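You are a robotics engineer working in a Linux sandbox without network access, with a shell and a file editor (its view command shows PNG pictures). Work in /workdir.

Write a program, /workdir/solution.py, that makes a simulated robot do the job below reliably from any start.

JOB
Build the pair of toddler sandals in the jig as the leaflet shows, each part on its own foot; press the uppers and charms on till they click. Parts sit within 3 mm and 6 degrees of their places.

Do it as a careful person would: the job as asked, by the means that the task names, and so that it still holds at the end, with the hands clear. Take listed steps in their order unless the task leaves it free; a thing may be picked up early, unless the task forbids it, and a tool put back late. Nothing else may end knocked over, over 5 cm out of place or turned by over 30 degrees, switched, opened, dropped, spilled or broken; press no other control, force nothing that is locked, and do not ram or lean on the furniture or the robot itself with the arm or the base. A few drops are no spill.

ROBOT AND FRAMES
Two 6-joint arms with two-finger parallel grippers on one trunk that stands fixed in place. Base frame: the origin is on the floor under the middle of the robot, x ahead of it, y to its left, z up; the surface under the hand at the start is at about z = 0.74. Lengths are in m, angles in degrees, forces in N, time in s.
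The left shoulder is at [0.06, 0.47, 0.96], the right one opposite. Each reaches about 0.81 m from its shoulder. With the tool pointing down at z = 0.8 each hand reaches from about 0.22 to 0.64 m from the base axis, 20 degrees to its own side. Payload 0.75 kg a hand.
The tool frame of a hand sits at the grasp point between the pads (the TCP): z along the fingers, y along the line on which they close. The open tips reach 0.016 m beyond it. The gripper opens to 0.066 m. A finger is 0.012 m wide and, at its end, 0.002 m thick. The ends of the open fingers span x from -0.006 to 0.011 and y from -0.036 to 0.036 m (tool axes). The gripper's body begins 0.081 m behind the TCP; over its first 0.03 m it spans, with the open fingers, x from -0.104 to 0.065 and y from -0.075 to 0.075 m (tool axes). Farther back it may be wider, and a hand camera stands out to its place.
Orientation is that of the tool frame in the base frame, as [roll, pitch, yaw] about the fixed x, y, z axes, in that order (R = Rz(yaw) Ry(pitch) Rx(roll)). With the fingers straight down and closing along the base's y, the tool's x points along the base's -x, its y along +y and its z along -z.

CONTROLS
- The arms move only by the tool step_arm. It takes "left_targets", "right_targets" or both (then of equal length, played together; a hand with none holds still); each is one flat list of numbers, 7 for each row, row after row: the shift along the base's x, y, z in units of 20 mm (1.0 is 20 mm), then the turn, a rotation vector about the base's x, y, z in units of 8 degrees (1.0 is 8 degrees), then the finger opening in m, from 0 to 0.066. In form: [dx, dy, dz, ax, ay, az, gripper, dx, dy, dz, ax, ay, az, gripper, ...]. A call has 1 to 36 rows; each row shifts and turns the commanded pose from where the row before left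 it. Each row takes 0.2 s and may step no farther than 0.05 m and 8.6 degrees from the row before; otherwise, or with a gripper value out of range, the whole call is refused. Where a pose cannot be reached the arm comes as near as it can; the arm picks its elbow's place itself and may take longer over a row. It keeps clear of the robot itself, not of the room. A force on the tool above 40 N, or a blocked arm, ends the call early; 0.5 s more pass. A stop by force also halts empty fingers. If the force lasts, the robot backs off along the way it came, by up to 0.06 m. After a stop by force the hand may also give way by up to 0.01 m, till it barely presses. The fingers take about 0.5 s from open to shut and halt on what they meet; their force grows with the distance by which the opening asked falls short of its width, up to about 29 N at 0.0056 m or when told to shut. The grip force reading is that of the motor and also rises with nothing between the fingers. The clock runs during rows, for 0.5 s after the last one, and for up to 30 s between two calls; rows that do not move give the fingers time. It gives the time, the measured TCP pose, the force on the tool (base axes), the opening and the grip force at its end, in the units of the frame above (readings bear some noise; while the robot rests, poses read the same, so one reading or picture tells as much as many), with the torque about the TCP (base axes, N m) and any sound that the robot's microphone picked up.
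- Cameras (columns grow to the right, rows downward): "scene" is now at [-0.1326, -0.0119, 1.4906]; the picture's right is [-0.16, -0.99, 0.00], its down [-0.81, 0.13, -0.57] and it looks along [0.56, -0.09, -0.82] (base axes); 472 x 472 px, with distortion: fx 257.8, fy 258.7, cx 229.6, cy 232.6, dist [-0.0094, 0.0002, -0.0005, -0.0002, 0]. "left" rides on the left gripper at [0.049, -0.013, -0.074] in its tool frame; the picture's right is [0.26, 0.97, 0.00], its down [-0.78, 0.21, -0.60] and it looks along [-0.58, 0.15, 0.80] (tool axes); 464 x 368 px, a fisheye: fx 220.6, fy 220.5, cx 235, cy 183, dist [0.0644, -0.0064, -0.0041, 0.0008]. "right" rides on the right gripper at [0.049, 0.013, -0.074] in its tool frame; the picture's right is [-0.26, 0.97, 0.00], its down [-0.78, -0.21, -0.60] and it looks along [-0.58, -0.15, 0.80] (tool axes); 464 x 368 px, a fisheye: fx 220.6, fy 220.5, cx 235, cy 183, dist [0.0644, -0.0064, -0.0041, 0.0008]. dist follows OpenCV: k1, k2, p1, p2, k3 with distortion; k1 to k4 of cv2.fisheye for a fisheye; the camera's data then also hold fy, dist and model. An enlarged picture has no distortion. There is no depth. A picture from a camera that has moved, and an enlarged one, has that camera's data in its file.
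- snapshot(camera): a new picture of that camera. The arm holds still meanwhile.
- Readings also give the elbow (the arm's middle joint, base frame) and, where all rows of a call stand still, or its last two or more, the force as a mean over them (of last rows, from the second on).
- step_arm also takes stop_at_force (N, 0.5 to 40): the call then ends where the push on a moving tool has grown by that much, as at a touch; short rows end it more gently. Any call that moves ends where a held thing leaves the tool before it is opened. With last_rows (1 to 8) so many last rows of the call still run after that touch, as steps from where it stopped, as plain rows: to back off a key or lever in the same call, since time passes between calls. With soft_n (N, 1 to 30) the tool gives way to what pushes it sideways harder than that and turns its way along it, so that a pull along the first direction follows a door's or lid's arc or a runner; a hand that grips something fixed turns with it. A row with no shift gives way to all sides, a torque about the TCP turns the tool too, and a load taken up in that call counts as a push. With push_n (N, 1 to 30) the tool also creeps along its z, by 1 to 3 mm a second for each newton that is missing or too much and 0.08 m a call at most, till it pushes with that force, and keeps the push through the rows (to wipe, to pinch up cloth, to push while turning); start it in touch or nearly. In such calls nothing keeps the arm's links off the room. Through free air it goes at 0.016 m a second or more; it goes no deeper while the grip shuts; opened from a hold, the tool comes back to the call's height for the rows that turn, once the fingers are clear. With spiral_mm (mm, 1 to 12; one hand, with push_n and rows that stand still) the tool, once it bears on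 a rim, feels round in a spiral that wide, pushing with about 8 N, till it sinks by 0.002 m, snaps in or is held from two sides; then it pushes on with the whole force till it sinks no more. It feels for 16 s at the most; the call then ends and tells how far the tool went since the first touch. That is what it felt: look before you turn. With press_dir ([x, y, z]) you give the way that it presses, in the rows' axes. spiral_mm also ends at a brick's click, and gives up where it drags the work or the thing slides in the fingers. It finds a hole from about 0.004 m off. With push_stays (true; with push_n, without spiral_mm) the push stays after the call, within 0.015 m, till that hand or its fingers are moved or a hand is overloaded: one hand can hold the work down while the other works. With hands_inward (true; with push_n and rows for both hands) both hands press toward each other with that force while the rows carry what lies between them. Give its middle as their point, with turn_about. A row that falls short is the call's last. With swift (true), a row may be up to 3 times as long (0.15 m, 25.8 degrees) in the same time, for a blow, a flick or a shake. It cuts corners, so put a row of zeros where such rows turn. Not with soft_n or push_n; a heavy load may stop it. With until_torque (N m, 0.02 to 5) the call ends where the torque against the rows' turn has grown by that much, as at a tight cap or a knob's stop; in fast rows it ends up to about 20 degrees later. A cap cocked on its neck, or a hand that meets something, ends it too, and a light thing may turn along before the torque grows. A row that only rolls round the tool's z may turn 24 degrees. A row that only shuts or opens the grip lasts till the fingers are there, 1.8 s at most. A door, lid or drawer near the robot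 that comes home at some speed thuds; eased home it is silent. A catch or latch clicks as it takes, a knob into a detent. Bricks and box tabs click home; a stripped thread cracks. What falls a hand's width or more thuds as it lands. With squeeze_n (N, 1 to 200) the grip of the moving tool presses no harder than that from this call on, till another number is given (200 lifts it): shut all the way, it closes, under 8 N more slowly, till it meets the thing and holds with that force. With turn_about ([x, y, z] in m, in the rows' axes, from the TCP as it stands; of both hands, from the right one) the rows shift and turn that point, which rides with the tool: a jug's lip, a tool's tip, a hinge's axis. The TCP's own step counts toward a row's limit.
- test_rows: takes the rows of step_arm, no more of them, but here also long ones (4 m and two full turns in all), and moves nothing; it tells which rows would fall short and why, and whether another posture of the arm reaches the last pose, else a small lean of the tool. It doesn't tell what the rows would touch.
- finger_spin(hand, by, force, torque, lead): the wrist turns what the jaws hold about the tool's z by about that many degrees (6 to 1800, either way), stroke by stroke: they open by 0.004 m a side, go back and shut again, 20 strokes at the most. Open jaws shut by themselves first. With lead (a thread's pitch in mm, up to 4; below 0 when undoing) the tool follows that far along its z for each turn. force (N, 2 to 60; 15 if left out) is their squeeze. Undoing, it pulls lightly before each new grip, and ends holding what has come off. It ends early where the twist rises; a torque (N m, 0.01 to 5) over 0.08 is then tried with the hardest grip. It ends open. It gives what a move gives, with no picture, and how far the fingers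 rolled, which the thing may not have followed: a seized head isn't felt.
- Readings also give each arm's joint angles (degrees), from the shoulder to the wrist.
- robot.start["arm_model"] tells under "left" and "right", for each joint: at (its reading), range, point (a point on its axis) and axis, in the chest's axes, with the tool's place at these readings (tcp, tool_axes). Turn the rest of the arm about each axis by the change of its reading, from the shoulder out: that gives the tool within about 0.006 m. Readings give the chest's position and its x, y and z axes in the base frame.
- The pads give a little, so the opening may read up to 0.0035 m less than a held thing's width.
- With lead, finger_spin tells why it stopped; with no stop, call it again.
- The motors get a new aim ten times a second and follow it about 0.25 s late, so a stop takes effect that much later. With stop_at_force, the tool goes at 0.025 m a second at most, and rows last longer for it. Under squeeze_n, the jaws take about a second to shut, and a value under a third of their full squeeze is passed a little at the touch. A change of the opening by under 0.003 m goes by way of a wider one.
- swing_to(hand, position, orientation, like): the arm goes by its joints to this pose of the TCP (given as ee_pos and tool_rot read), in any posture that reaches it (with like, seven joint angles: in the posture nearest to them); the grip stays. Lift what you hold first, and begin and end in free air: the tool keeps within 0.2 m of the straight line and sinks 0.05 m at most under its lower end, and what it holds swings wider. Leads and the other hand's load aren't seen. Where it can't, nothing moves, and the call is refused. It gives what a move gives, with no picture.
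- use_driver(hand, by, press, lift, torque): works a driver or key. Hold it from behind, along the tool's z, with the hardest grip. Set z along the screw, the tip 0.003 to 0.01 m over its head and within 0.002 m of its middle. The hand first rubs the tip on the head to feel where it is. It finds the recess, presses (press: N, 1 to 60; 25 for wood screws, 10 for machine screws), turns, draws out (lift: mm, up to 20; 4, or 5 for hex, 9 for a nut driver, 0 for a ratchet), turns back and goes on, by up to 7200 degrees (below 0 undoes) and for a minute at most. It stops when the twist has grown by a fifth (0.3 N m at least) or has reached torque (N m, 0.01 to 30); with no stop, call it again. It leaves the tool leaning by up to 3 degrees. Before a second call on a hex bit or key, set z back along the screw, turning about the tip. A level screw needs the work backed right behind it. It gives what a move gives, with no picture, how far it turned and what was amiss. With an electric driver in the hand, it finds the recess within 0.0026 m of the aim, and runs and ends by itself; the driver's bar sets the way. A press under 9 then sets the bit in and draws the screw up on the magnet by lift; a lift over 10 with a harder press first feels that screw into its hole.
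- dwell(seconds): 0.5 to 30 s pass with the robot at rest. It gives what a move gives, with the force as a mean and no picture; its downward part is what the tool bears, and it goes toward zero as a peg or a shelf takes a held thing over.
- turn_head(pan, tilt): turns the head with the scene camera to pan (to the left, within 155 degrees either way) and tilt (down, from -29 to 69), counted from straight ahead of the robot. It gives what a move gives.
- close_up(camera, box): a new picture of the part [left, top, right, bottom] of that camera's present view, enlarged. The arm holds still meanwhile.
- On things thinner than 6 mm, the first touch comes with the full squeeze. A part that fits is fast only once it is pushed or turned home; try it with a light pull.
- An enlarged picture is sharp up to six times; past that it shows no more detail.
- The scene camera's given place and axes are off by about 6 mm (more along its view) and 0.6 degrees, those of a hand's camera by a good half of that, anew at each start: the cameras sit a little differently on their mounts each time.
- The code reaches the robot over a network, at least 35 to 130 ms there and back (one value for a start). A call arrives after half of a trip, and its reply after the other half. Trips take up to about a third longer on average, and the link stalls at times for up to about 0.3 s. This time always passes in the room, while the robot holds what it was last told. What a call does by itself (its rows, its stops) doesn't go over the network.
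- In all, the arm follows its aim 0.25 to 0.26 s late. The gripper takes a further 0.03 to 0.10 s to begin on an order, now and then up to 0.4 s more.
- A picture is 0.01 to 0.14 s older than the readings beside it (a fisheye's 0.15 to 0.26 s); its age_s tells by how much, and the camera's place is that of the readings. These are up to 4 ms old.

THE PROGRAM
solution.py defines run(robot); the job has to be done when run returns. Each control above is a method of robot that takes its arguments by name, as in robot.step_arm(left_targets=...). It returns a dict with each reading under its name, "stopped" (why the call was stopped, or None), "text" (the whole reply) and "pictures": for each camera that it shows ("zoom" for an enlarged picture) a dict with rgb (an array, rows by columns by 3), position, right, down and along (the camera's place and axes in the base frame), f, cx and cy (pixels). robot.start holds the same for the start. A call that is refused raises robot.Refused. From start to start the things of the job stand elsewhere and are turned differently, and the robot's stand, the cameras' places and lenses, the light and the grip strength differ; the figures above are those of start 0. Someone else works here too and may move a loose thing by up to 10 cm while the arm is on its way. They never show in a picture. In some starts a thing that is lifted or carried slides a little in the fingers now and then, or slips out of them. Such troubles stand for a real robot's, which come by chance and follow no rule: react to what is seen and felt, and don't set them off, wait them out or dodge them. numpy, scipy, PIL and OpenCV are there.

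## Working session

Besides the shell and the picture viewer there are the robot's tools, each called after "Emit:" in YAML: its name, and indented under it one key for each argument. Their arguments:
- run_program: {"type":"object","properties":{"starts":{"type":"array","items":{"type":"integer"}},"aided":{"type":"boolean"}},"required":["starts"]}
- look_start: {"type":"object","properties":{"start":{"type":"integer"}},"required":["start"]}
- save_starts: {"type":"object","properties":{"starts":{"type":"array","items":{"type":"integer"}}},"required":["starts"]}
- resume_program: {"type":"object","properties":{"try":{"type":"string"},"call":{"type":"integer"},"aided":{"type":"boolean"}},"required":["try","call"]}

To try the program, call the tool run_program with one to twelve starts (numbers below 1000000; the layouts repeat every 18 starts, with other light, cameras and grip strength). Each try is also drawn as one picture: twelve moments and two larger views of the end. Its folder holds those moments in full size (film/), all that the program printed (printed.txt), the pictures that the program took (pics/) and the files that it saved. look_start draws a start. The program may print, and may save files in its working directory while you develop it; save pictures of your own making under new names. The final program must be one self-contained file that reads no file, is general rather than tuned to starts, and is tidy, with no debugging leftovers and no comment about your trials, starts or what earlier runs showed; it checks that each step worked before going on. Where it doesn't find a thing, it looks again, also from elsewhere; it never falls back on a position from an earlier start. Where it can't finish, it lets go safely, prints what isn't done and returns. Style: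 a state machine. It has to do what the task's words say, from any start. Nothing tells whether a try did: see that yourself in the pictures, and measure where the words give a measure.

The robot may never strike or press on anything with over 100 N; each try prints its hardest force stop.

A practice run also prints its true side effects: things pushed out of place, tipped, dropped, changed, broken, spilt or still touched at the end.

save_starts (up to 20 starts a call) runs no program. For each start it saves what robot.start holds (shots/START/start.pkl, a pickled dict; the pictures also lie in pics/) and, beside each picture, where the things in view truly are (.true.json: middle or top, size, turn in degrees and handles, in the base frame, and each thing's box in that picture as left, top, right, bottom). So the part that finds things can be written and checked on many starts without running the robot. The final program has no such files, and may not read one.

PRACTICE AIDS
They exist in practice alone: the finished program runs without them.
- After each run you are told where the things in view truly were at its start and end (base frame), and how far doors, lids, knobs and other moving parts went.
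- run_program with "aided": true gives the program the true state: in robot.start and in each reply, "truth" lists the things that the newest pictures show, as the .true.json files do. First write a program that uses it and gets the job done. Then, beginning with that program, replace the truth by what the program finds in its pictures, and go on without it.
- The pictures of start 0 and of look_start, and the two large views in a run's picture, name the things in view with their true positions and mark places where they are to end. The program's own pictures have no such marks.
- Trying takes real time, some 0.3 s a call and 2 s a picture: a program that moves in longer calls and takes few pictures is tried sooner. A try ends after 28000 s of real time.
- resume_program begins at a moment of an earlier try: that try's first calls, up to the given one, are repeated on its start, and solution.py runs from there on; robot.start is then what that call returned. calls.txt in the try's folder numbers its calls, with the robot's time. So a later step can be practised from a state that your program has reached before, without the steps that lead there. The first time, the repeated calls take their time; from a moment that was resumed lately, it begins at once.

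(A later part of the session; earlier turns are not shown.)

```bash
cd /workdir; cat src/50_kinematics.py src/60_bench.py src/70_arm.py
```

```text
# ---------------------------------------------------------------- kinematics
# Joint angles are in degrees: waist, shoulder, elbow, forearm roll, wrist pitch, wrist roll.

SIDES = {'left': 1, 'right': -1}
UPPER_ARM, FOREARM, HAND, CRANK = 0.30594, 0.300, 0.1998, 11.31
SHOULDER = np.array([0.06, 0.47, 0.96])


def tool_at(side, q):
    waist = turn('z', -side * q[0])
    forearm = waist @ turn('y', q[1] + q[2])
    R = forearm @ turn('z', -side * q[3]) @ turn('y', q[4]) @ turn('z', -side * q[5])
    upper_arm = waist @ turn('y', q[1] + CRANK)
    return pose(SHOULDER * (1, side, 1) + UPPER_ARM * upper_arm[:, 2] + FOREARM * forearm[:, 2] + HAND * R[:, 2], R)


def joints_at(side, T):
    """Joint angles for one tool pose or an array of them; not a number where a pose is out of reach."""
    R = T[..., :3, :3]
    x, y, z = np.moveaxis(T[..., :3, 3] - HAND * R[..., 2] - SHOULDER * (1, side, 1), -1, 0)
    cosine = (x * x + y * y + z * z - UPPER_ARM ** 2 - FOREARM ** 2) / (2 * UPPER_ARM * FOREARM)
    bend = np.arccos(np.where(np.abs(cosine) <= 1, cosine, np.nan))
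    waist = np.arctan2(y, x)
    lean = np.arctan2(np.hypot(x, y), z) - np.arctan2(FOREARM * np.sin(bend), UPPER_ARM + FOREARM * np.cos(bend))
    cw, sw, cp, sp = (f(a)[..., None] for a in (waist, lean + bend) for f in (np.cos, np.sin))
    ahead, across = cw * R[..., 0, :] + sw * R[..., 1, :], cw * R[..., 1, :] - sw * R[..., 0, :]
    under, along = cp * ahead - sp * R[..., 2, :], sp * ahead + cp * R[..., 2, :]
    q = [-side * waist, lean, bend, -side * np.arctan2(across[..., 2], under[..., 2]),
         np.arccos(np.clip(along[..., 2], -1, 1)), -side * np.arctan2(along[..., 1], -along[..., 0])]
    return np.degrees(np.stack(q, -1)) + (0, -CRANK, CRANK, 0, 0, 0)


def levers(q):
    """The pull of gravity on each joint, about 1 at its greatest."""
    s1, s2, s3, s4 = np.sin(np.radians([q[1] + CRANK, q[1] + q[2], q[3], q[4]]))
    c2, c3, c4 = np.cos(np.radians([q[1] + q[2], q[3], q[4]]))
    elbow = 0.88 * s2 + 0.12 * (s2 * c4 + c2 * s4 * c3)
    return np.array([0, 0.62 * s1 + 0.38 * elbow, elbow, -s2 * s4 * s3, s2 * c4 * c3 + c2 * s4, 0])


def jacobian(side, q):
    """Shift (m) and turn (rad) of the tool, in the base's axes, for a degree of each joint."""
    T = tool_at(side, q)
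    columns = []
    for step in np.eye(6) * 0.01:
        moved = tool_at(side, q + step)
        columns.append(np.r_[moved[:3, 3] - T[:3, 3], untwist(moved @ inverse(T))[3:]] / 0.01)
    return np.array(columns).T


# ---------------------------------------------------------------- the bench and what lies on it

# the leaflet's steps in their order, and its charms: the foot and the upper that each one goes on
STEPS = ('outsole', 'midsole', 'ball cushion', 'heel cushion', 'footbed', 'toe cap', 'heel cup', 'strap')
CHARM_PLACES = {'clover': ('L', 'toe cap'), 'star': ('L', 'strap'), 'flower': ('R', 'toe cap'), 'heart': ('R', 'strap')}
SEARCH_ORDER = (('grey', ('jig',)), ('navy', ('toe cap', 'heel cup')), ('orange', ('strap',)), ('teal', ('footbed',)),
                ('cyan', UPPERS), ('brown', ('outsole',)), ('white', ('midsole',)), ('yellow', ('ball cushion', 'star')),
                ('purple', ('heel cushion',)), ('green', ('clover',)), ('pink', ('flower',)), ('red', ('heart',)))


class Part:
    """A thing of the job. T is its pose in the room, or None while that is not known."""

    def __init__(self, kind, foot):
        self.kind, self.foot = kind, foot
        self.shape = (kind, foot if foot in feet_of(kind) else 'L')
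        self.mesh = mesh_for(*self.shape)
        self.name = kind if kind == 'jig' else {'L': 'left ', 'R': 'right '}[foot] + kind
        self.T, self.state = None, 'loose'
        self.seen, self.support = 0, 0.0

    def middle(self):
        return apply(self.T, self.mesh.middle)

    def doubt(self, in_focus):
        """How far a new picture may correct its pose."""
        if self.kind == 'jig':
            return None
        yaw = np.degrees(1 / (self.mesh.radius / MM))
        if self.state == 'placed':
            return flat_doubt(self.T, 1.5, 2 * yaw, 1.5, yaw) if in_focus else flat_doubt(self.T, 0.4, 0.4 * yaw, 0.1, 0.1)
        return flat_doubt(self.T, 3, 3 * yaw) if in_focus else flat_doubt(self.T, 1, yaw)


class Bench:
    """The table as the scene camera shows it."""

    def __init__(self, robot):
        self.robot = robot
        self.jig = Part('jig', 'L')
        self.parts = [Part(kind, foot) for kind in STEPS for foot in 'LR']
        self.parts += [Part(kind, foot) for kind, (foot, _) in CHARM_PLACES.items()]
        self.table = self.leaflet = None

    def part(self, kind, foot):
        return next(p for p in self.parts if (p.kind, p.foot) == (kind, foot))

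    def known(self):
        return [p for p in [self.jig] + self.parts if p.T is not None and p.state != 'held']

    def furniture(self):
        """Outlines and heights of the robot's own stand and of the leaflet."""
        blocks = [(np.array([(-0.1, -1), (0.18, -1), (0.18, 1), (-0.1, 1)]), 0.83)]
        blocks += [(oval((SHOULDER[0], SHOULDER[1] * side), 0.11), 1.05) for side in SIDES.values()]
        if self.leaflet is not None:
            a, b = self.leaflet
            along = (a - b) / np.linalg.norm(a - b)
            back = np.array([along[1], -along[0]])
            a, b = a + 0.012 * along - 0.008 * back, b - 0.012 * along - 0.008 * back
            blocks.append((np.array([a, b, b + 0.17 * back, a + 0.17 * back]), TABLE + 0.33))
        return blocks

    def seat(self, part):
        """Where a part belongs, given where the things that bear it are."""
        if part.kind in CHARMS:
            upper = self.part(CHARM_PLACES[part.kind][1], part.foot)
            return upper.T @ pose(UP * S[upper.kind + ' stud'][2] * MM)
        mirror = np.array([1 if part.foot == 'L' else -1, 1, 1]) * MM
        if part.kind == 'outsole':
            _, _, thick, foot_x, foot_y, _ = S['jig']
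            return self.jig.T @ pose(mirror * (-foot_x, foot_y, thick))
        xy = {'ball cushion': S['ball hole'], 'heel cushion': S['heel hole'], 'toe cap': S['toe cap stud'],
              'strap': S['strap stud'], 'heel cup': pegs()[2].mean(0)}.get(part.kind, (0, 0))
        layer = 3 if part.kind in UPPERS else 2 if part.kind == 'footbed' else 1
        return self.part('outsole', part.foot).T @ pose(mirror * (*xy[:2], layer * THICK))

    def seats(self, part):
        """All poses at which a part may be let go over its seat. A cushion falls the rest of the way into its hole."""
        fall = 5.4 * MM if part.kind in CUSHIONS else 0
        return np.array([self.seat(part) @ flat(0, 0, fall, yaw) for yaw in range(0, 360, KINDS[part.kind][1])])

    def seat_near(self, part, T):
        return min((self.seat(part) @ flat(0, 0, 0, yaw) for yaw in range(0, 360, KINDS[part.kind][1])), key=lambda seat: gap(seat, T)[1])

    def overview(self, pan, tilt):
        """Turns the head and finds the table and the leaflet."""
        self.robot.turn_head(pan=pan, tilt=tilt)
        self.view = Picture(self.robot.snapshot(camera='scene')['pictures']['scene'])
        self.eye, self.view.mount = self.view.stated, np.eye(4)
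        self.table, self.leaflet = find_furniture(self.view, self.eye)

    def zoom(self, point, half):
        """An enlarged picture of what lies within `half` of a point."""
        side = half * self.view.sharpness(self.eye, point)
        centre = np.clip(self.view.where(self.eye, point), side, self.view.size - side)
        reply = self.robot.close_up(camera='scene', box=np.r_[centre - side, centre + side].tolist())
        picture = Picture(reply['pictures']['zoom'], self.view.gain)
        picture.mount = inverse(self.view.stated) @ picture.stated
        return picture

    def on_table(self, picture):
        """The pixels that show the table's top or what lies on it, without the leaflet."""
        pixels = np.mgrid[:picture.size[1], :picture.size[0]][::-1].transpose(1, 2, 0)
        xy = picture.ground(self.eye, pixels[::4, ::4], TABLE + 0.005)[..., :2]
        inside = depth_inside(self.table, xy) > 0.008
        if self.leaflet is not None:
            inside &= depth_inside(np.r_[self.leaflet, self.leaflet[::-1] * 2 - self.eye[:2, 3]], xy) < -0.015
        return cv2.resize(inside.astype(np.uint8), tuple(picture.size), interpolation=cv2.INTER_NEAREST) > 0

    def tiles(self):
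        along = np.linspace(self.table[:, 1].min() + 0.17, self.table[:, 1].max() - 0.17, 4)
        return [(self.table[:, 0].mean() - 0.06, y, TABLE) for y in along]

    def search(self, wanted, spots):
        """Looks for some parts round some spots of the table; gives the pictures in which it found them."""
        for part in wanted:
            part.T = None
        tiles = [self.zoom(np.array(spot), 0.26) for spot in spots]
        bodies = [Body(p.mesh, p.T, mute=True) for p in self.known()]
        free = [self.on_table(tile) & ~outline_mask(tile, self.eye, bodies, 2) for tile in tiles]
        sightings, pictures = [], []
        for colour, kinds in SEARCH_ORDER:
            parts = [p for p in wanted if p.kind in kinds]
            shapes = list(dict.fromkeys(p.shape for p in parts))
            for tile, spot, unexplained in zip(tiles, spots, free):
                mask = tile.colour_map(COLOUR[colour]) > 0.5
                for _ in range(6):
                    if sum(any(seen[s].score > 0.75 for s in shapes if s in seen) for seen in sightings) >= len(parts):
                        break
                    radius = min(p.mesh.radius for p in parts)
                    scale = radius * tile.sharpness(self.eye, spot)
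                    found = blobs(mask & unexplained, 0.12 * scale ** 2)
                    if not found:
                        break
                    mask &= cv2.circle(np.ones(mask.shape, np.uint8), tuple(map(int, found[0])), int(scale / 2), 0, -1) > 0
                    point = tile.ground(self.eye, found[0], TABLE + parts[0].mesh.middle[2])
                    picture = self.zoom(point, max(0.15, 1.5 * radius))
                    matches = self.matches(picture, shapes, point, 0.01 + 0.7 * radius, bodies)
                    if matches:
                        best = max(matches.values(), key=lambda body: body.score)
                        bodies.append(Body(best.mesh, best.T, mute=True))
                        sightings.append(matches)
                        pictures.append(picture)
                        for other, pixels in zip(tiles, free):
                            pixels &= ~outline_mask(other, self.eye, [best], 3)
        scores = np.array([[seen[p.shape].score if p.shape in seen else 0 for seen in sightings] for p in wanted])
        for i, j in zip(*linear_sum_assignment(scores, maximize=True)):
            if scores[i, j]:
                wanted[i].T = sightings[j][wanted[i].shape].T
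        self.sightings = sightings
        return pictures

    def matches(self, picture, shapes, point, span, bodies):
        """Those of some shapes that fit the picture near a point, other than where something known lies."""
        near = [b for b in bodies if np.linalg.norm(b.middle() - point) < b.mesh.radius + 2 * span + 0.06]
        found = {shape: identify(picture, self.eye, *shape, point[:2], span, near) for shape in shapes}
        return {shape: body for shape, body in found.items() if body and body.score > 0.5
                and all(np.linalg.norm(body.middle() - b.middle()) > 0.4 * min(b.mesh.radius, body.mesh.radius) for b in near)}

    def calibrate(self, pictures, reaches):
        """Sets the scene camera so that the parts, whose sizes are known, all lie on the table."""
        parts = self.known()
        poses = [flat(*p.T[:2, 3], TABLE, yaw_of(p.T)) for p in parts]
        bodies = [Body(p.mesh, T, flat_doubt(T, 20, 3)) for p, T in zip(parts, poses)]
        self.eye, _ = fit(pictures, self.eye, spread(4, 6, 0.6, 0.6), bodies, reaches, spacing=6)
        for part, body in zip(parts, bodies):
            part.T = body.T
        self.table, self.leaflet = find_furniture(self.view, self.eye)
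        return bodies

    def survey(self):
        self.overview(0, 52)
        pictures = self.search([self.jig], self.tiles()[1:3])
        self.calibrate(pictures, (12, 8, 5, 3, 2.5))
        pictures = self.search(self.parts, self.tiles())
        self.calibrate(pictures[::2], (4, 3, 2.5, 2.5))
        return pictures


# ---------------------------------------------------------------- one arm

WIDEST = 0.066
SAG = np.array([0, 1.6, 0.64, 0.5, 0.45, 0])  # degrees by which gravity pulls each joint off its command
FRICTION = np.array([0.33, 0.42, 0.37, 0.1, 0.07, 0.15])  # degrees by which each joint trails its command
SHOULDER_FRICTION = 0.38  # what the shoulder's load adds to that
STIFFNESS = np.array([200, 270, 230, 60, 120, 25])  # N m to the radian
# what the readings don't tell: the joints' zeros, the arm's stand, the tool's seat and an error that varies with posture
DRIFT = spread(0.9, 0.9, 0.25, 0.25)
UNKNOWNS = np.r_[np.full(6, 1.2), spread(6, 3, 0.15, 0.15), spread(1, 1, 0.3, 0.3), DRIFT]


def read_pose(reply, hand):
    return pose(reply[hand + '_ee_pos'], Rotation.from_euler('xyz', reply[hand + '_tool_rot'], degrees=True).as_matrix())


def blend(A, B, share):
    step = Rotation.from_matrix(A[:3, :3].T @ B[:3, :3]).as_rotvec()
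    return pose(A[:3, 3] + share * (B[:3, 3] - A[:3, 3]), A[:3, :3] @ cv2.Rodrigues(share * step)[0])


def gap(A, B):
    """Distance (m) and angle (degrees) between two poses."""
    d = untwist(inverse(A) @ B)
    return np.linalg.norm(d[:3]), np.degrees(np.linalg.norm(d[3:]))


class Arm:
    """Moves a hand to true poses. Each picture of its camera teaches it how far its readings are off."""

    def __init__(self, robot, hand):
        self.robot, self.hand, self.side = robot, hand, SIDES[hand]
        self.take(robot.start)
        self.opening = WIDEST
        self.command = read_pose(robot.start, hand)
        self.gain = None
        self.stated_mount = inverse(self.command) @ Picture(robot.start['pictures'][hand]).stated
        self.mount = pose((0.0485, -0.0129 * self.side, -0.074), turn('z', 90 - 14.85 * self.side) @ turn('x', -36.65))
        self.errors, self.covariance, self.looked_at = np.zeros(24), np.diag(UNKNOWNS ** 2), self.q
        self.lag = np.zeros(6)
        self.held, self.hold, self.parked = None, None, False

    def take(self, reply):
        self.reply = reply
        self.q = joints_at(self.side, read_pose(reply, self.hand))
        self.width = reply[self.hand + '_width']
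        self.force = np.array(reply[self.hand + '_wrist_force'])
        self.sound = [line for line in reply.get('text', '').split('\n') if 'click' in line or 'sound' in line or 'heard' in line]
        return reply

    # -- where the tool truly is

    def _memory(self, q):
        return np.exp(-np.sum(((q - self.looked_at) / 35) ** 2))

    def true_at(self, q, errors=None):
        e = self.errors if errors is None else errors
        return twist(e[6:12]) @ tool_at(self.side, q + e[:6]) @ twist(e[12:18] + self._memory(q) * e[18:])

    def tool(self):
        return self.true_at(self.q)

    def joints_for(self, T):
        """The readings at which the tool is truly at T."""
        e = self.errors
        q = self.looked_at
        for _ in range(3):
            q = joints_at(self.side, inverse(twist(e[6:12])) @ T @ inverse(twist(e[12:18] + self._memory(q) * e[18:]))) - e[:6]
        return q

    def expect(self):
        """Carries the estimate over to the present posture; gives the tool's pose, its slopes and its covariance."""
        keep = np.r_[np.ones(18), np.full(6, self._memory(self.q))]
        self.errors, self.looked_at = self.errors * keep, self.q
        self.covariance = self.covariance * np.outer(keep, keep)
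        self.covariance[18:, 18:] += np.diag(DRIFT ** 2) * (1.1 - keep[-1] ** 2)
        T = self.tool()
        slopes = np.array([untwist(inverse(T) @ self.true_at(self.q, self.errors + 1e-5 * d)) / 1e-5 for d in np.eye(24)]).T
        return T, slopes, slopes @ self.covariance @ slopes.T

    def learn(self, expected, seen, covariance):
        T, slopes, before = expected
        gain = self.covariance @ slopes.T @ np.linalg.inv(before)
        self.errors = self.errors + gain @ untwist(inverse(T) @ seen)
        self.covariance = self.covariance - gain @ (before - covariance) @ gain.T
        self.errors[18:] += untwist(inverse(self.tool()) @ seen)

    # -- its camera

    def snapshot(self):
        time.sleep(0.5)  # a picture is older than the readings
        data = self.robot.snapshot(camera=self.hand)['pictures'][self.hand]
        if self.gain is None:
            self.gain = wood_gain(data['rgb'])
        picture = Picture(data, self.gain)
        picture.mount = self.mount
        self.q = joints_at(self.side, picture.stated @ inverse(self.stated_mount))
        MOVES.append(dict(hand=self.hand, late=self.q))  #LOG
        return picture

    def zoom(self, view, eye, point, half):
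        """An enlarged picture of what lies within `half` of a point, taken where `view` was."""
        side = min(half * view.sharpness(eye, point), view.size[1] / 2 - 1)
        centre = np.clip(view.where(eye, point), side, view.size - side)
        reply = self.robot.close_up(camera=self.hand, box=np.r_[centre - side, centre + side].tolist())
        picture = Picture(reply['pictures']['zoom'], view.gain)
        picture.mount = self.mount @ inverse(view.stated) @ picture.stated
        return picture

    def fingers(self):
        return Body(fingers_mesh(self.width), np.eye(4), carried=True, mute=True)

    def calibrate(self):
        """Finds how the camera sits on the hand, from the fingers at two openings."""
        camera, doubt = self.mount, np.diag(spread(3, 3, 0.3, 0.3) ** 2)
        for opening in (WIDEST, 0.012):
            self.grip(opening)
            picture = self.snapshot()
            picture.mount = np.eye(4)
            fingers = Body(fingers_mesh(self.width), np.eye(4))
            camera, doubt = fit([picture], camera, doubt, [fingers], (16, 10, 6, 4, 2.5), spacing=3)
            print('calibrate', self.hand, self.width, fingers.support, untwist(inverse(self.mount) @ camera) * [1e3, 1e3, 1e3, 57.3, 57.3, 57.3])  #LOG
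        self.mount = camera

    # -- moving

    def swing(self, T):
        """Goes to a pose by the robot's own means, which also sets the command to a known value."""
        angles = Rotation.from_matrix(T[:3, :3]).as_euler('xyz', degrees=True)
        self.take(self.robot.swing_to(hand=self.hand, position=T[:3, 3].tolist(), orientation=angles.tolist(),
                                      like=np.insert(joints_at(self.side, T), 2, 0).tolist()))
        self.command = T

    def send(self, commands, swift=False, **options):
        """Steps the command through some poses; tells whether all rows ran."""
        rows, scale = [], 3 if swift else 1
        for T in commands:
            distance, angle = gap(self.command, T)
            n = int(max(distance / 0.048, angle / 8.3) / scale) + 1
            spin = np.degrees(Rotation.from_matrix(T[:3, :3] @ self.command[:3, :3].T).as_rotvec())
            rows += [np.r_[(T[:3, 3] - self.command[:3, 3]) / 0.02 / n, spin / 8 / n, self.opening]] * n
            self.command = T
        if swift:
            options['swift'] = True
        for first in range(0, len(rows), 36):
            self.take(self.robot.step_arm(**{self.hand + '_targets': np.ravel(rows[first:first + 36]).tolist()}, **options))
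            if self.reply['stopped']:
                print('STOPPED', self.reply['stopped'])  #LOG
                return False
        return True

    def command_for(self, q, way):
        """The command that brings the joints to q when they get there in the given directions."""
        pull = levers(q)
        friction = FRICTION + SHOULDER_FRICTION * np.abs(pull) * (np.arange(6) == 1)
        return q - SAG * pull + way * friction + self.lag

    def follow(self, path, swift=False):
        """Goes through some sets of joint readings."""
        ways = np.clip(np.diff([self.q, *path], axis=0) / 0.03, -1, 1)
        start = self.q  #LOG
        commands = [tool_at(self.side, self.command_for(q, way)) for q, way in zip(path, ways)]
        done = self.send(commands + commands[-1:], swift)
        MOVES.append(dict(hand=self.hand, start=start, path=np.array(path), ways=ways, end=self.q, force=self.force, lag=self.lag, t=self.reply['time']))  #LOG
        return done

    def line(self, T, step=0.012):
        """Takes the tool straight to a pose, slowing down at the end."""
        start = self.tool()
        distance, angle = gap(start, T)
        n = int(max(distance / step, angle / 6)) + 2
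        shares = np.linspace(0, 1, n + 1)[1:]
        return self.follow([self.joints_for(blend(start, T, s)) for s in (shares + np.sin(shares * np.pi / 2)) / 2])

    def miss(self, T):
        """How far the tool is off a pose; height counts half, and a degree counts as a millimetre."""
        tool = self.tool()
        return np.linalg.norm(np.r_[(T - tool)[:3, 3] * (1, 1, 0.5), gap(T, tool)[1] * MM])

    def settle(self, T, tolerance, step=0.012):
        """Goes to a pose in free air, and corrects what the joints' friction leaves of the way."""
        self.line(T, step)
        misses = [self.miss(T) / MM]  #LOG
        for _ in range(4):
            if self.miss(T) < tolerance:
                break
            self.lag = np.clip(self.lag + 0.4 * (self.joints_for(T) - self.q), -0.25, 0.25)
            self.line(T)
            misses.append(self.miss(T) / MM)  #LOG
        print('      settle', np.array(misses))  #LOG

    def press(self, q, force):
        """Bears straight down with about this force on what the tool touches at the readings q."""
        torque = np.degrees(jacobian(self.side, q)[2]) * -force
        command = self.command_for(q, np.clip(torque, -1, 1)) + np.degrees(torque / STIFFNESS)
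        T = tool_at(self.side, command)
        return self.send([blend(self.command, T, 0.5), T, T])

    def grip(self, opening):
        self.opening = float(np.clip(opening, 0, WIDEST))
        return self.send([self.command])
```

```bash
cd /workdir; cat src/80_plan.py src/90_job.py
```

```text
# ---------------------------------------------------------------- room for the hand

def box_points(x, y, z, spacing):
    """Points (m) on the faces of a box given in mm."""
    grid = np.stack(np.meshgrid(*[np.linspace(a, b, int((b - a) / spacing) + 2) for a, b in (x, y, z)], indexing='ij'), -1)
    outer = np.ones(grid.shape[:3], bool)
    outer[1:-1, 1:-1, 1:-1] = False
    return grid[outer] * MM


# the gripper's rail, camera, bracket and wrist in the tool's axes
HAND_BODY = np.concatenate([box_points((-24, 22), (-75, 75), (-111, -80), 10), box_points((20, 66), (-32, 32), (-100, -60), 10),
                            box_points((-104, -24), (-30, 30), (-150, -106), 10), box_points((-35, 35), (-35, 35), (-235, -111), 20)])


def finger_points():
    """Points on the edges of one shut finger, closest at its tip."""
    sections = finger_sections(0)[0]
    back = np.r_[0:14:1.5, 14:40:2.5, 40:97:5]
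    rings = np.array([[np.interp(back, sections[0, 0, 2] - sections[:, 0, 2], sections[:, k, i]) for i in range(3)] for k in range(4)])
    return np.concatenate([subdivide(corners, 6) for corners in rings.transpose(2, 0, 1)]) * MM


FINGER = finger_points()


def fingers_at(opening):
    one = FINGER + (0, opening / 2, 0)
    return np.r_[one, one * (1, -1, 1)]


class Terrain:
    """The height of everything round the table, in cells of a millimetre, also grown by some margins."""

    CORNER, CELLS = np.array([-0.1, -1.0]), (1200, 2000)
    MARGINS = (1, 2, 3, 5)

    def __init__(self, bench, without=None):
        height = np.full(self.CELLS, TABLE, np.float32)
        for part in bench.known():
            if part is not without:
                points = apply(part.T, part.mesh.cloud(0.7 * MM)[0])
                np.maximum.at(height, self.cells(points), points[:, 2])
        for outline, top in bench.furniture():
            cv2.fillConvexPoly(height, np.array(self.cells(outline)[::-1], np.int32).T.copy(), top)
        self.height = {r: cv2.dilate(height, cv2.getStructuringElement(cv2.MORPH_ELLIPSE, (2 * r + 1,) * 2)) for r in self.MARGINS}
        self.height[12] = cv2.dilate(height, np.ones((21, 21), np.uint8))

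    def cells(self, points):
        index = np.clip(((points[..., :2] - self.CORNER) / MM).astype(int), 0, np.subtract(self.CELLS, 1))
        return index[..., 0], index[..., 1]

    def headroom(self, points, margin):
        return (points[..., 2] - self.height[margin][self.cells(points)]).min(-1)

    def finger_room(self, tool, opening):
        """The margin (mm) that the fingers keep at a pose and on their way straight down to it."""
        points = apply(tool, fingers_at(opening))
        return max([0] + [r for r in self.MARGINS if self.headroom(points, r) > 0.3 * MM])

    def body_room(self, side, tool):
        """How far the gripper's body and the forearm stay above things."""
        q = joints_at(side, tool)
        elbow = SHOULDER * (1, side, 1) + UPPER_ARM * (turn('z', -side * q[0]) @ turn('y', q[1] + CRANK))[:, 2]
        axis = np.linspace(tool[:3, 3] - HAND * tool[:3, 2], elbow, 12)[:-3]
        forearm = (axis[:, None] + ring(oval((0, 0), 0.04, n=8), -0.035)).reshape(-1, 3)
        return self.headroom(np.r_[apply(tool, HAND_BODY), forearm], 12)


# ---------------------------------------------------------------- grasps

LEANS = (-30, -15, 0, 12, 22, 30, 36, 42)  # of the tool about its closing line; above zero the camera gets overhead
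LOWEST = np.array([-168, -90, 27, -150, 14, -170])
HIGHEST = np.array([168, 67, 150, 150, 118, 170])


class Grasp:
    """The tool's pose in a part's axes, and the part's width between the fingers."""

    def __init__(self, middle, angle, lean, width, tip, cost):
        R = turn('z', angle - 90) @ turn('y', 180 + lean)
        points = FINGER @ R.T
        points = points[points[:, 2] < points[:, 2].min() + 0.004]
        across = R[:, 1]
        touch = points.mean(0) - across * (points.mean(0) @ across)
        self.T = pose((middle[0] - touch[0], middle[1] - touch[1], tip - points[:, 2].min()), R)
        self.width, self.lean, self.cost = width, lean, cost + ((lean - 24) / 22) ** 2

    def fouls(self, mesh):
        """Tells whether the fingers would meet the part anywhere but near their tips."""
        x, y, z = (apply(inverse(self.T), mesh.cloud(1.5 * MM)[0]) / MM).T
        sections = np.reshape(S['finger'], (-1, 5))[::-1]
        back, front, inner, outer = (np.interp(z, sections[:, 0], column) for column in sections.T[1:])
        out = np.abs(y) - self.width / MM / 2
        return ((z < 16.5) & (x > back - 1) & (x < front + 1) & (out > inner + 0.8 - np.clip(4 - z, 0, 15) / 10) & (out < outer + 6)).any()


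def span(mesh, through, angle, low, high):
    """The middle and the width of what two fingertips meet of a mesh along a line, between two heights."""
    points = mesh.cloud(0.7 * MM)[0]
    R = turn('z', angle)[:2, :2]
    along, aside = ((points[:, :2] - through) @ R).T
    along = along[(np.abs(aside) < 0.005) & (points[:, 2] > low) & (points[:, 2] < high)]
    return through + R[:, 0] * (along.max() + along.min()) / 2, along.max() - along.min()


def grip_lines(kind):
    """Lines along which the fingers may close: a point (mm), a direction, the tips' height (mm) and a cost."""
    if kind in SOLES:
        return [(-2, -19, 2, 1.5, 0), (-2, -13, 0, 1.5, 0.4), (-2, -27, 2, 1.5, 0.4), (-2, -37, 2, 1.5, 2), (-2, -58, 0, 1.5, 4)]
    if kind in CUSHIONS:
        return [(0, 0, angle, 3.8, 0) for angle in range(0, 180, 15)]
    if kind == 'heel cup':
        return [(0, -2, 0, 6, 0)]
    if kind in UPPERS:
        by_stud = [(0, 0, angle, S[kind + ' stud'][2] + 0.8, STUD_COST) for angle in range(0, 180, 15)]
        return [(0, -6, 3, 2, 0) if kind == 'toe cap' else (0, 0, -4, 2, 0)] + by_stud
    # a charm lies stillest between the fingers where it is narrowest
    mesh = mesh_for(kind, 'L')
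    middle = mesh.middle[:2] * (kind == 'heart')
    angles = np.arange(0, 180, 6)
    widths = np.array([span(mesh, middle, angle, 0, 1)[1] for angle in angles])
    return [(*(middle / MM), angle, 1.5, 1.5 * (width - widths.min()) / MM) for angle, width in zip(angles, widths)]


STUD_COST = 3


@lru_cache(maxsize=None)
def grasps_for(kind, foot):
    mesh, mirror = mesh_for(kind, foot), 1 if foot == 'L' else -1
    grasps = []
    for x, y, angle, tip, cost in grip_lines(kind):
        middle, width = span(mesh, np.array([x * mirror, y]) * MM, angle * mirror, tip * MM, (tip + 6) * MM)
        grasps += [Grasp(middle, angle * mirror + about, lean, width, tip * MM, cost) for about in (0, 180) for lean in LEANS]
    return [grasp for grasp in grasps if grasp.width < WIDEST - 0.004 and not grasp.fouls(mesh)]


def strain(side, tools):
    """The cost of the arm's posture at some poses and just above them; infinite where it can't get there."""
    cost = 0
    for rise in (0, 0.06):
        raised = tools.copy()
        raised[..., 2, 3] += rise
        q = joints_at(side, raised)
        room = np.minimum(q - LOWEST, HIGHEST - q)
        cost = cost + np.where((room > 0).all(-1), (np.clip(1 - room / (15, 15, 25, 60, 20, 15), 0, 1) ** 2).sum(-1), np.inf)
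    return cost


class Leg:
    """One carrying of a part: by which arm, in which grasp, with which openings and to where."""

    def __init__(self, arm, grasp, wide, ajar, goal, final):
        self.arm, self.grasp, self.wide, self.ajar, self.goal, self.final = arm, grasp, wide, ajar, goal, final


def clearance_cost(terrain, side, tool, width, slack):
    """The cost of a tight fit of the hand at a pose, and the best opening there."""
    body = terrain.body_room(side, tool)
    if not body > 0.006:
        return np.inf, 0
    options = [(min(terrain.finger_room(tool, opening), (opening - width) / 2 / MM + slack), opening)
               for opening in np.minimum(width + np.array([5, 7, 10]) * MM, WIDEST)]
    room, opening = max(options)
    return (np.inf if room < 1 else 4 / room ** 2) + max(0, 1 - body / 0.025) * 2, opening


def resting_places(bench, terrain, part):
    """Poses on free table at which a part can be set down on its way."""
    grid = np.mgrid[0.25:0.62:0.015, -0.54:0.55:0.015].reshape(2, -1).T
    hull = cv2.convexHull(np.float32(part.mesh.vertices[:, :2]))[:, 0]
    outline = ring(cv2.approxPolyDP(hull, 0.001, True)[:, 0], 0) - part.mesh.middle * (1, 1, 0)
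    outline = np.concatenate([subdivide(outline, 3) * k for k in (1, 0.6, 0.2)]) + UP * (TABLE + 0.001)
    places = []
    for yaw in np.arange(0, KINDS[part.kind][1], 20 if part.mesh.radius > 0.03 else 45):
        R = turn('z', yaw)
        points = outline @ R.T + ring(grid, 0)[:, None]
        free = grid[(terrain.headroom(points, 12) > 0) & (depth_inside(bench.table, points[..., :2]).min(1) > 0.02)]
        _, first = np.unique(np.round(free / np.where(np.abs(free[:, 1:]) < 0.25, 0.04, 0.1)), axis=0, return_index=True)
        places += [lying(part.mesh, xy, R) for xy in free[first]]
    return np.array(places).reshape(-1, 4, 4)


class Route:
    """The cheapest way to bring a part to one of some poses, with rests on the table where one grasp won't do.

    Holds are pairs of an arm and a grasp. Room for the hand is checked only where a cheap route needs it."""

    REST = 6

    def __init__(self, bench, arms, part, goals):
        self.bench, self.part = bench, part
        self.holds = [(arm, grasp) for arm in arms for grasp in grasps_for(*part.shape)]
        self.terrain = Terrain(bench, without=part)
        self.places, self.ends = np.concatenate([[part.T], goals]), 1 + len(goals)
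        self.cost, self.openings, self.screened = self.price(self.places), {}, set()

    def price(self, places):
        tools = np.array([grasp.T for _, grasp in self.holds])[:, None]
        sides = np.array([arm.side for arm, _ in self.holds])
        cost = np.zeros((len(tools), len(places)), np.float32)
        for chunk in np.array_split(np.arange(len(tools)), 1 + cost.size // 50000):
            for side in np.unique(sides[chunk]):
                rows = chunk[sides[chunk] == side]
                cost[rows] = strain(side, places @ tools[rows])
        return cost + np.float32([[grasp.cost / 2 + 0.5] for _, grasp in self.holds])

    def check(self, hold, place):
        arm, grasp = self.holds[hold]
        if hold not in self.screened and place >= self.ends:
            self.screened.add(hold)
            points = apply(grasp.T, HAND_BODY[::7]) @ self.places[self.ends:, :3, :3].transpose(0, 2, 1) + self.places[self.ends:, None, :3, 3]
            self.cost[hold, self.ends:][self.terrain.headroom(points, 12) < 0.006] = np.inf
        extra, self.openings[hold, place] = clearance_cost(self.terrain, arm.side, self.places[place] @ grasp.T, grasp.width,
                                                           2 if 0 < place < self.ends else 0)
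        self.cost[hold, place] += extra - 0.5

    def cheapest(self, most_rests):
        """The cost of the best route as far as it is known, and its steps as pairs of a hold and a place."""
        cost, ends = self.cost, self.ends
        to_go, onward = [cost[:, 1:ends].min(1)], []
        for _ in range(most_rests):
            onward.append(cost[:, ends:] + to_go[-1][:, None])
            to_go.append((cost[:, ends:] + onward[-1].min(0)).min(1) + self.REST)
        totals = np.array(to_go) + cost[:, 0]
        rests, hold = np.unravel_index(totals.argmin(), totals.shape)
        steps = [(hold, 0)]
        for ahead in onward[:rests][::-1]:
            place = (cost[hold, ends:] + ahead.min(0)).argmin()
            steps += [(hold, ends + place), (ahead[:, place].argmin(), ends + place)]
            hold = steps[-1][0]
        return totals.min(), steps + [(hold, 1 + cost[hold, 1:ends].argmin())]

    def settle(self, most_rests):
        for attempt in range(400):
            total, steps = self.cheapest(most_rests)
            if not np.isfinite(total):
                break
            for step in steps:
                if step not in self.openings:
                    self.check(*step)
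            checked = sum(self.cost[step] for step in steps) + self.REST * (len(steps) // 2 - 1)
            if checked < total + 0.02 * attempt + 0.01:
                return checked, steps
        return np.inf, None

    def first_leg(self):
        for step in zip(*np.nonzero(np.isfinite(self.cost))):
            if step[1] == 0:
                self.check(*step)
        best = self.settle(0)
        if best[0] > self.REST + 2:
            rests = resting_places(self.bench, self.terrain, self.part)
            self.places, self.cost = np.concatenate([self.places, rests]), np.c_[self.cost, self.price(rests)]
            for most_rests in (1, 2) if len(rests) else ():
                if best[0] > self.REST * most_rests + 2:
                    best = min(best, self.settle(most_rests), key=lambda route: route[0])
        total, steps = best
        if steps is None:
            return None
        (hold, _), (_, place) = steps[:2]
        leg = Leg(*self.holds[hold], self.openings[steps[0]], self.openings[steps[1]], self.places[place], place < self.ends)
        leg.total, leg.route = total, [(self.holds[h][0].hand, self.holds[h][1].lean, round(float(self.cost[h, p]), 1), np.round(self.places[p][:2, 3], 2).tolist(), round(self.holds[h][1].width / MM)) for h, p in steps]  #LOG
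        return leg


# ---------------------------------------------------------------- the job

HOVER = 0.06
# how far (mm) over its seat a part still clears the pins, pegs, stud or rim that it has to pass
ENTRY = {'outsole': 12, 'midsole': 26, 'footbed': 18, **dict.fromkeys(UPPERS, 10), **dict.fromkeys(CHARMS, 8),
         **dict.fromkeys(CUSHIONS, 6)}


def above(T, height):
    return shifted(T, UP * height)


class Job:
    """The state machine. Each state is a method that returns the next one."""

    def __init__(self, robot):
        self.bench = Bench(robot)
        self.arms = [Arm(robot, hand) for hand in SIDES]
        self.part = self.leg = self.arm = None

    def run(self):
        state = self.prepare
        while state:
            state = state()

    # -- skills

    def look(self, arm, focus=None):
        """Places the hand among the things round it by a picture, and finds how it holds its load."""
        view = arm.snapshot()
        expected = eye, _, doubt = arm.expect()
        parts = [p for p in self.bench.known() if np.linalg.norm(p.middle() - eye[:3, 3]) < 0.2 + p.mesh.radius]
        bodies = [Body(p.mesh, p.T, p.doubt(p is focus)) for p in parts]
        carried = [arm.fingers()]
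        sigma = np.sqrt(np.diag(doubt))
        blur = 220 * (sigma[:3].max() / 0.15 + sigma[3:].max())
        if arm.held:
            carried.append(Body(arm.held.mesh, arm.hold, None, carried=True, mute=True))
        if blur > 3.5:
            eye = aim(view, eye, bodies + carried, int(min(3 * blur, 70)))
        if arm.held:
            carried[1].mute, carried[1].doubt = False, arm.hold_doubt
        eye, covariance = fit([view], eye, doubt, bodies + carried, (14, 9, 6, 4, 2.5) if blur > 3.5 else (7, 4, 2.5))
        pictures = [view]
        small = arm.held or focus
        if small and small.mesh.radius < 0.02:
            T = eye @ carried[1].T if arm.held else bodies[parts.index(small)].T
            pictures.append(arm.zoom(view, eye, apply(T, small.mesh.middle), 0.03))
            eye, covariance = fit(pictures, eye, doubt, bodies + carried, (7, 4, 2.5))
        arm.learn(expected, eye, covariance)
        self.log_look(arm, pictures, expected, eye, parts, bodies, carried, focus, blur)  #LOG
        for part, body in zip(parts, bodies):
            part.seen, part.support = body.seen, body.support
            if body.support > 0.4:
                part.T = body.T
        if arm.held:
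            arm.hold, arm.held.support = carried[1].T, carried[1].support

    def travel(self, arm, T):
        """Takes a hand through free air, in an arc that clears what stands on the table."""
        terrain = Terrain(self.bench)
        hand = np.r_[HAND_BODY, fingers_at(arm.opening)[::5]]
        if arm.held:
            hand = np.r_[hand, apply(arm.hold, arm.held.mesh.cloud(4 * MM)[0])]
        start, end = arm.q, arm.joints_for(T)
        n = int(max(np.abs(end - start) / (9, 9, 9, 16, 16, 18))) + 3
        shares = np.linspace(0, 1, n + 1)
        shares = (shares + (1 - np.cos(np.pi * shares)) / 2) / 2
        tools = np.array([tool_at(arm.side, start + s * (end - start)) for s in shares])
        offset = (1 - shares)[:, None] * (arm.tool() - tools[0])[:3, 3] + shares[:, None] * (T - tools[-1])[:3, 3]
        best, room = None, -np.inf
        for back, rise in [(0, 0), (0, 0.02), (0, 0.05), (0.04, 0.02), (0.04, 0.06), (0, 0.1), (0.09, 0.04), (0.09, 0.1), (0.15, 0.1)]:
            arc = tools.copy()
            arc[:, :3, 3] += np.sqrt(np.abs(np.sin(np.pi * shares)))[:, None] * (-back, 0, rise)
            path = joints_at(arm.side, arc)
            if ((path > LOWEST - 4) & (path < HIGHEST + 2.5)).all():
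                clear = terrain.headroom(hand @ arc[:, :3, :3].transpose(0, 2, 1) + (arc[:, :3, 3] + offset)[:, None], 12)
                if clear[1:-1].min() > room:
                    best, room = path, clear[1:-1].min()
                if room > min(clear[0], clear[-1], 0.03) - 0.002:
                    break
        self.log('travel', arm.hand, n, 'room', round(room, 3), back, rise)  #LOG
        arm.lag = np.zeros(6)
        return best is not None and arm.follow([*best[1:], end], swift=True)

    def park(self, arm):
        if not arm.parked:
            arm.parked = self.travel(arm, pose((0.26, 0.62 * arm.side, 1.05), turn('y', 180)))

    def use(self, arm):
        for other in self.arms:
            if other is not arm:
                self.park(other)
        self.arm, arm.parked = arm, False

    # -- states

    def prepare(self):
        for arm in self.arms:
            arm.swing(pose((0.33, 0.40 * arm.side, 0.93), turn('y', 180)))
            arm.calibrate()
            arm.swing(pose((0.26, 0.62 * arm.side, 1.05), turn('y', 180)))
            arm.parked = True
        return self.survey

    def survey(self):
        self.bench.survey()
        return self.orient

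    def orient(self):
        """Each hand looks at the jig, to learn how far its readings are off."""
        for arm in self.arms:
            self.use(arm)
            x, y = self.bench.jig.T[:2, 3]
            for height, heading in ((0.16, -25), (0.11, -60)):
                R = turn('z', 180 + heading * arm.side) @ turn('y', 200)
                self.travel(arm, pose((x - 0.05, y * 0.5 + 0.1 * arm.side, TABLE + height), R))
                self.look(arm)
        return self.choose

    def choose(self):
        waiting = [p for p in self.bench.parts if p.state != 'placed']
        if not waiting:
            return self.finish
        self.part = waiting[0]
        self.leg = Route(self.bench, self.arms, self.part, self.bench.seats(self.part)).first_leg()
        if self.leg is None:
            return self.finish
        self.log('CHOOSE', self.part.name, self.leg.route)  #LOG
        return self.approach

    def approach(self):
        part, leg = self.part, self.leg
        self.use(leg.arm)
        arm = self.arm
        arm.opening = leg.wide
        self.travel(arm, above(part.T @ leg.grasp.T, HOVER))
        self.look(arm, part)
        return self.grasp

    def grasp(self):
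        part, leg, arm = self.part, self.leg, self.arm
        height = 0.022 if part.kind in UPPERS and leg.grasp.width > 0.01 else 0.012
        arm.line(above(part.T @ leg.grasp.T, height))
        self.look(arm, part)
        if arm.miss(above(part.T @ leg.grasp.T, height)) > 1.2 * MM:
            arm.settle(above(part.T @ leg.grasp.T, height), 1.2 * MM)
        arm.settle(part.T @ leg.grasp.T, 1.2 * MM)
        self.log('at grasp', self.off(inverse(part.T @ leg.grasp.T) @ arm.tool()), arm.force)  #LOG
        arm.hold = inverse(arm.tool()) @ part.T
        arm.grip(0)
        self.log('gripped', arm.width, leg.grasp.width, arm.reply[arm.hand + '_grasp_force'])  #LOG
        arm.held, part.state = part, 'held'
        axes = block_diag(arm.hold[:3, :3].T, arm.hold[:3, :3].T)
        arm.hold_doubt = axes @ np.diag(np.r_[3 * MM, 0.7 * MM, 2 * MM, np.radians([1.5, 3, 2])] ** 2) @ axes.T
        return self.lift

    def lift(self):
        arm = self.arm
        arm.line(above(arm.tool(), HOVER), step=0.02)
        return self.carry

    def carry(self):
        part, leg, arm = self.part, self.leg, self.arm
        self.travel(arm, above(leg.goal @ inverse(arm.hold), HOVER))
        self.look(arm)
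        return self.align

    def goal(self):
        if not self.leg.final:
            return self.leg.goal
        return min(self.bench.seats(self.part), key=lambda T: gap(T, self.leg.goal)[1])

    def align(self):
        part, leg, arm = self.part, self.leg, self.arm
        height = ENTRY[part.kind] * MM if leg.final else 0.01
        arm.line(above(self.goal() @ inverse(arm.hold), height))
        if leg.final:
            self.look(arm)
            arm.settle(above(self.goal() @ inverse(arm.hold), height - 0.002), 0.6 * MM)
        return self.lower

    def lower(self):
        part, leg, arm = self.part, self.leg, self.arm
        target = self.goal() @ inverse(arm.hold)
        arm.line(target, step=0.005)
        self.log('lowered', (arm.tool() - target)[:3, 3] / MM, arm.force, arm.reply.get('sound'))  #LOG
        return self.press if leg.final and part.kind in UPPERS + tuple(CHARMS) else self.release

    def press(self):
        arm = self.arm
        q, T = arm.q, arm.tool()
        for force in (6, 12, 18, 24, 30):
            arm.press(q, force)
            self.log('press', force, (arm.tool() - T)[:3, 3] / MM, arm.force, arm.width, arm.sound)  #LOG
            if arm.sound:
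                break
        arm.press(q, 0)
        return self.release

    def release(self):
        part, leg, arm = self.part, self.leg, self.arm
        arm.grip(leg.ajar)
        arm.held = None
        part.T, part.state = self.bench.seat_near(part, self.goal()) if leg.final else leg.goal, 'placed' if leg.final else 'loose'
        arm.line(above(arm.tool(), HOVER), step=0.015)
        return self.inspect

    def inspect(self):
        part, arm = self.part, self.arm
        was = part.T
        self.look(arm, part)
        self.log('INSPECT', part.name, self.off(inverse(was) @ part.T), round(part.support, 2))  #LOG
        return self.choose

    def finish(self):
        for arm in self.arms:
            self.park(arm)


def run(robot):
    Job(robot).run()
```

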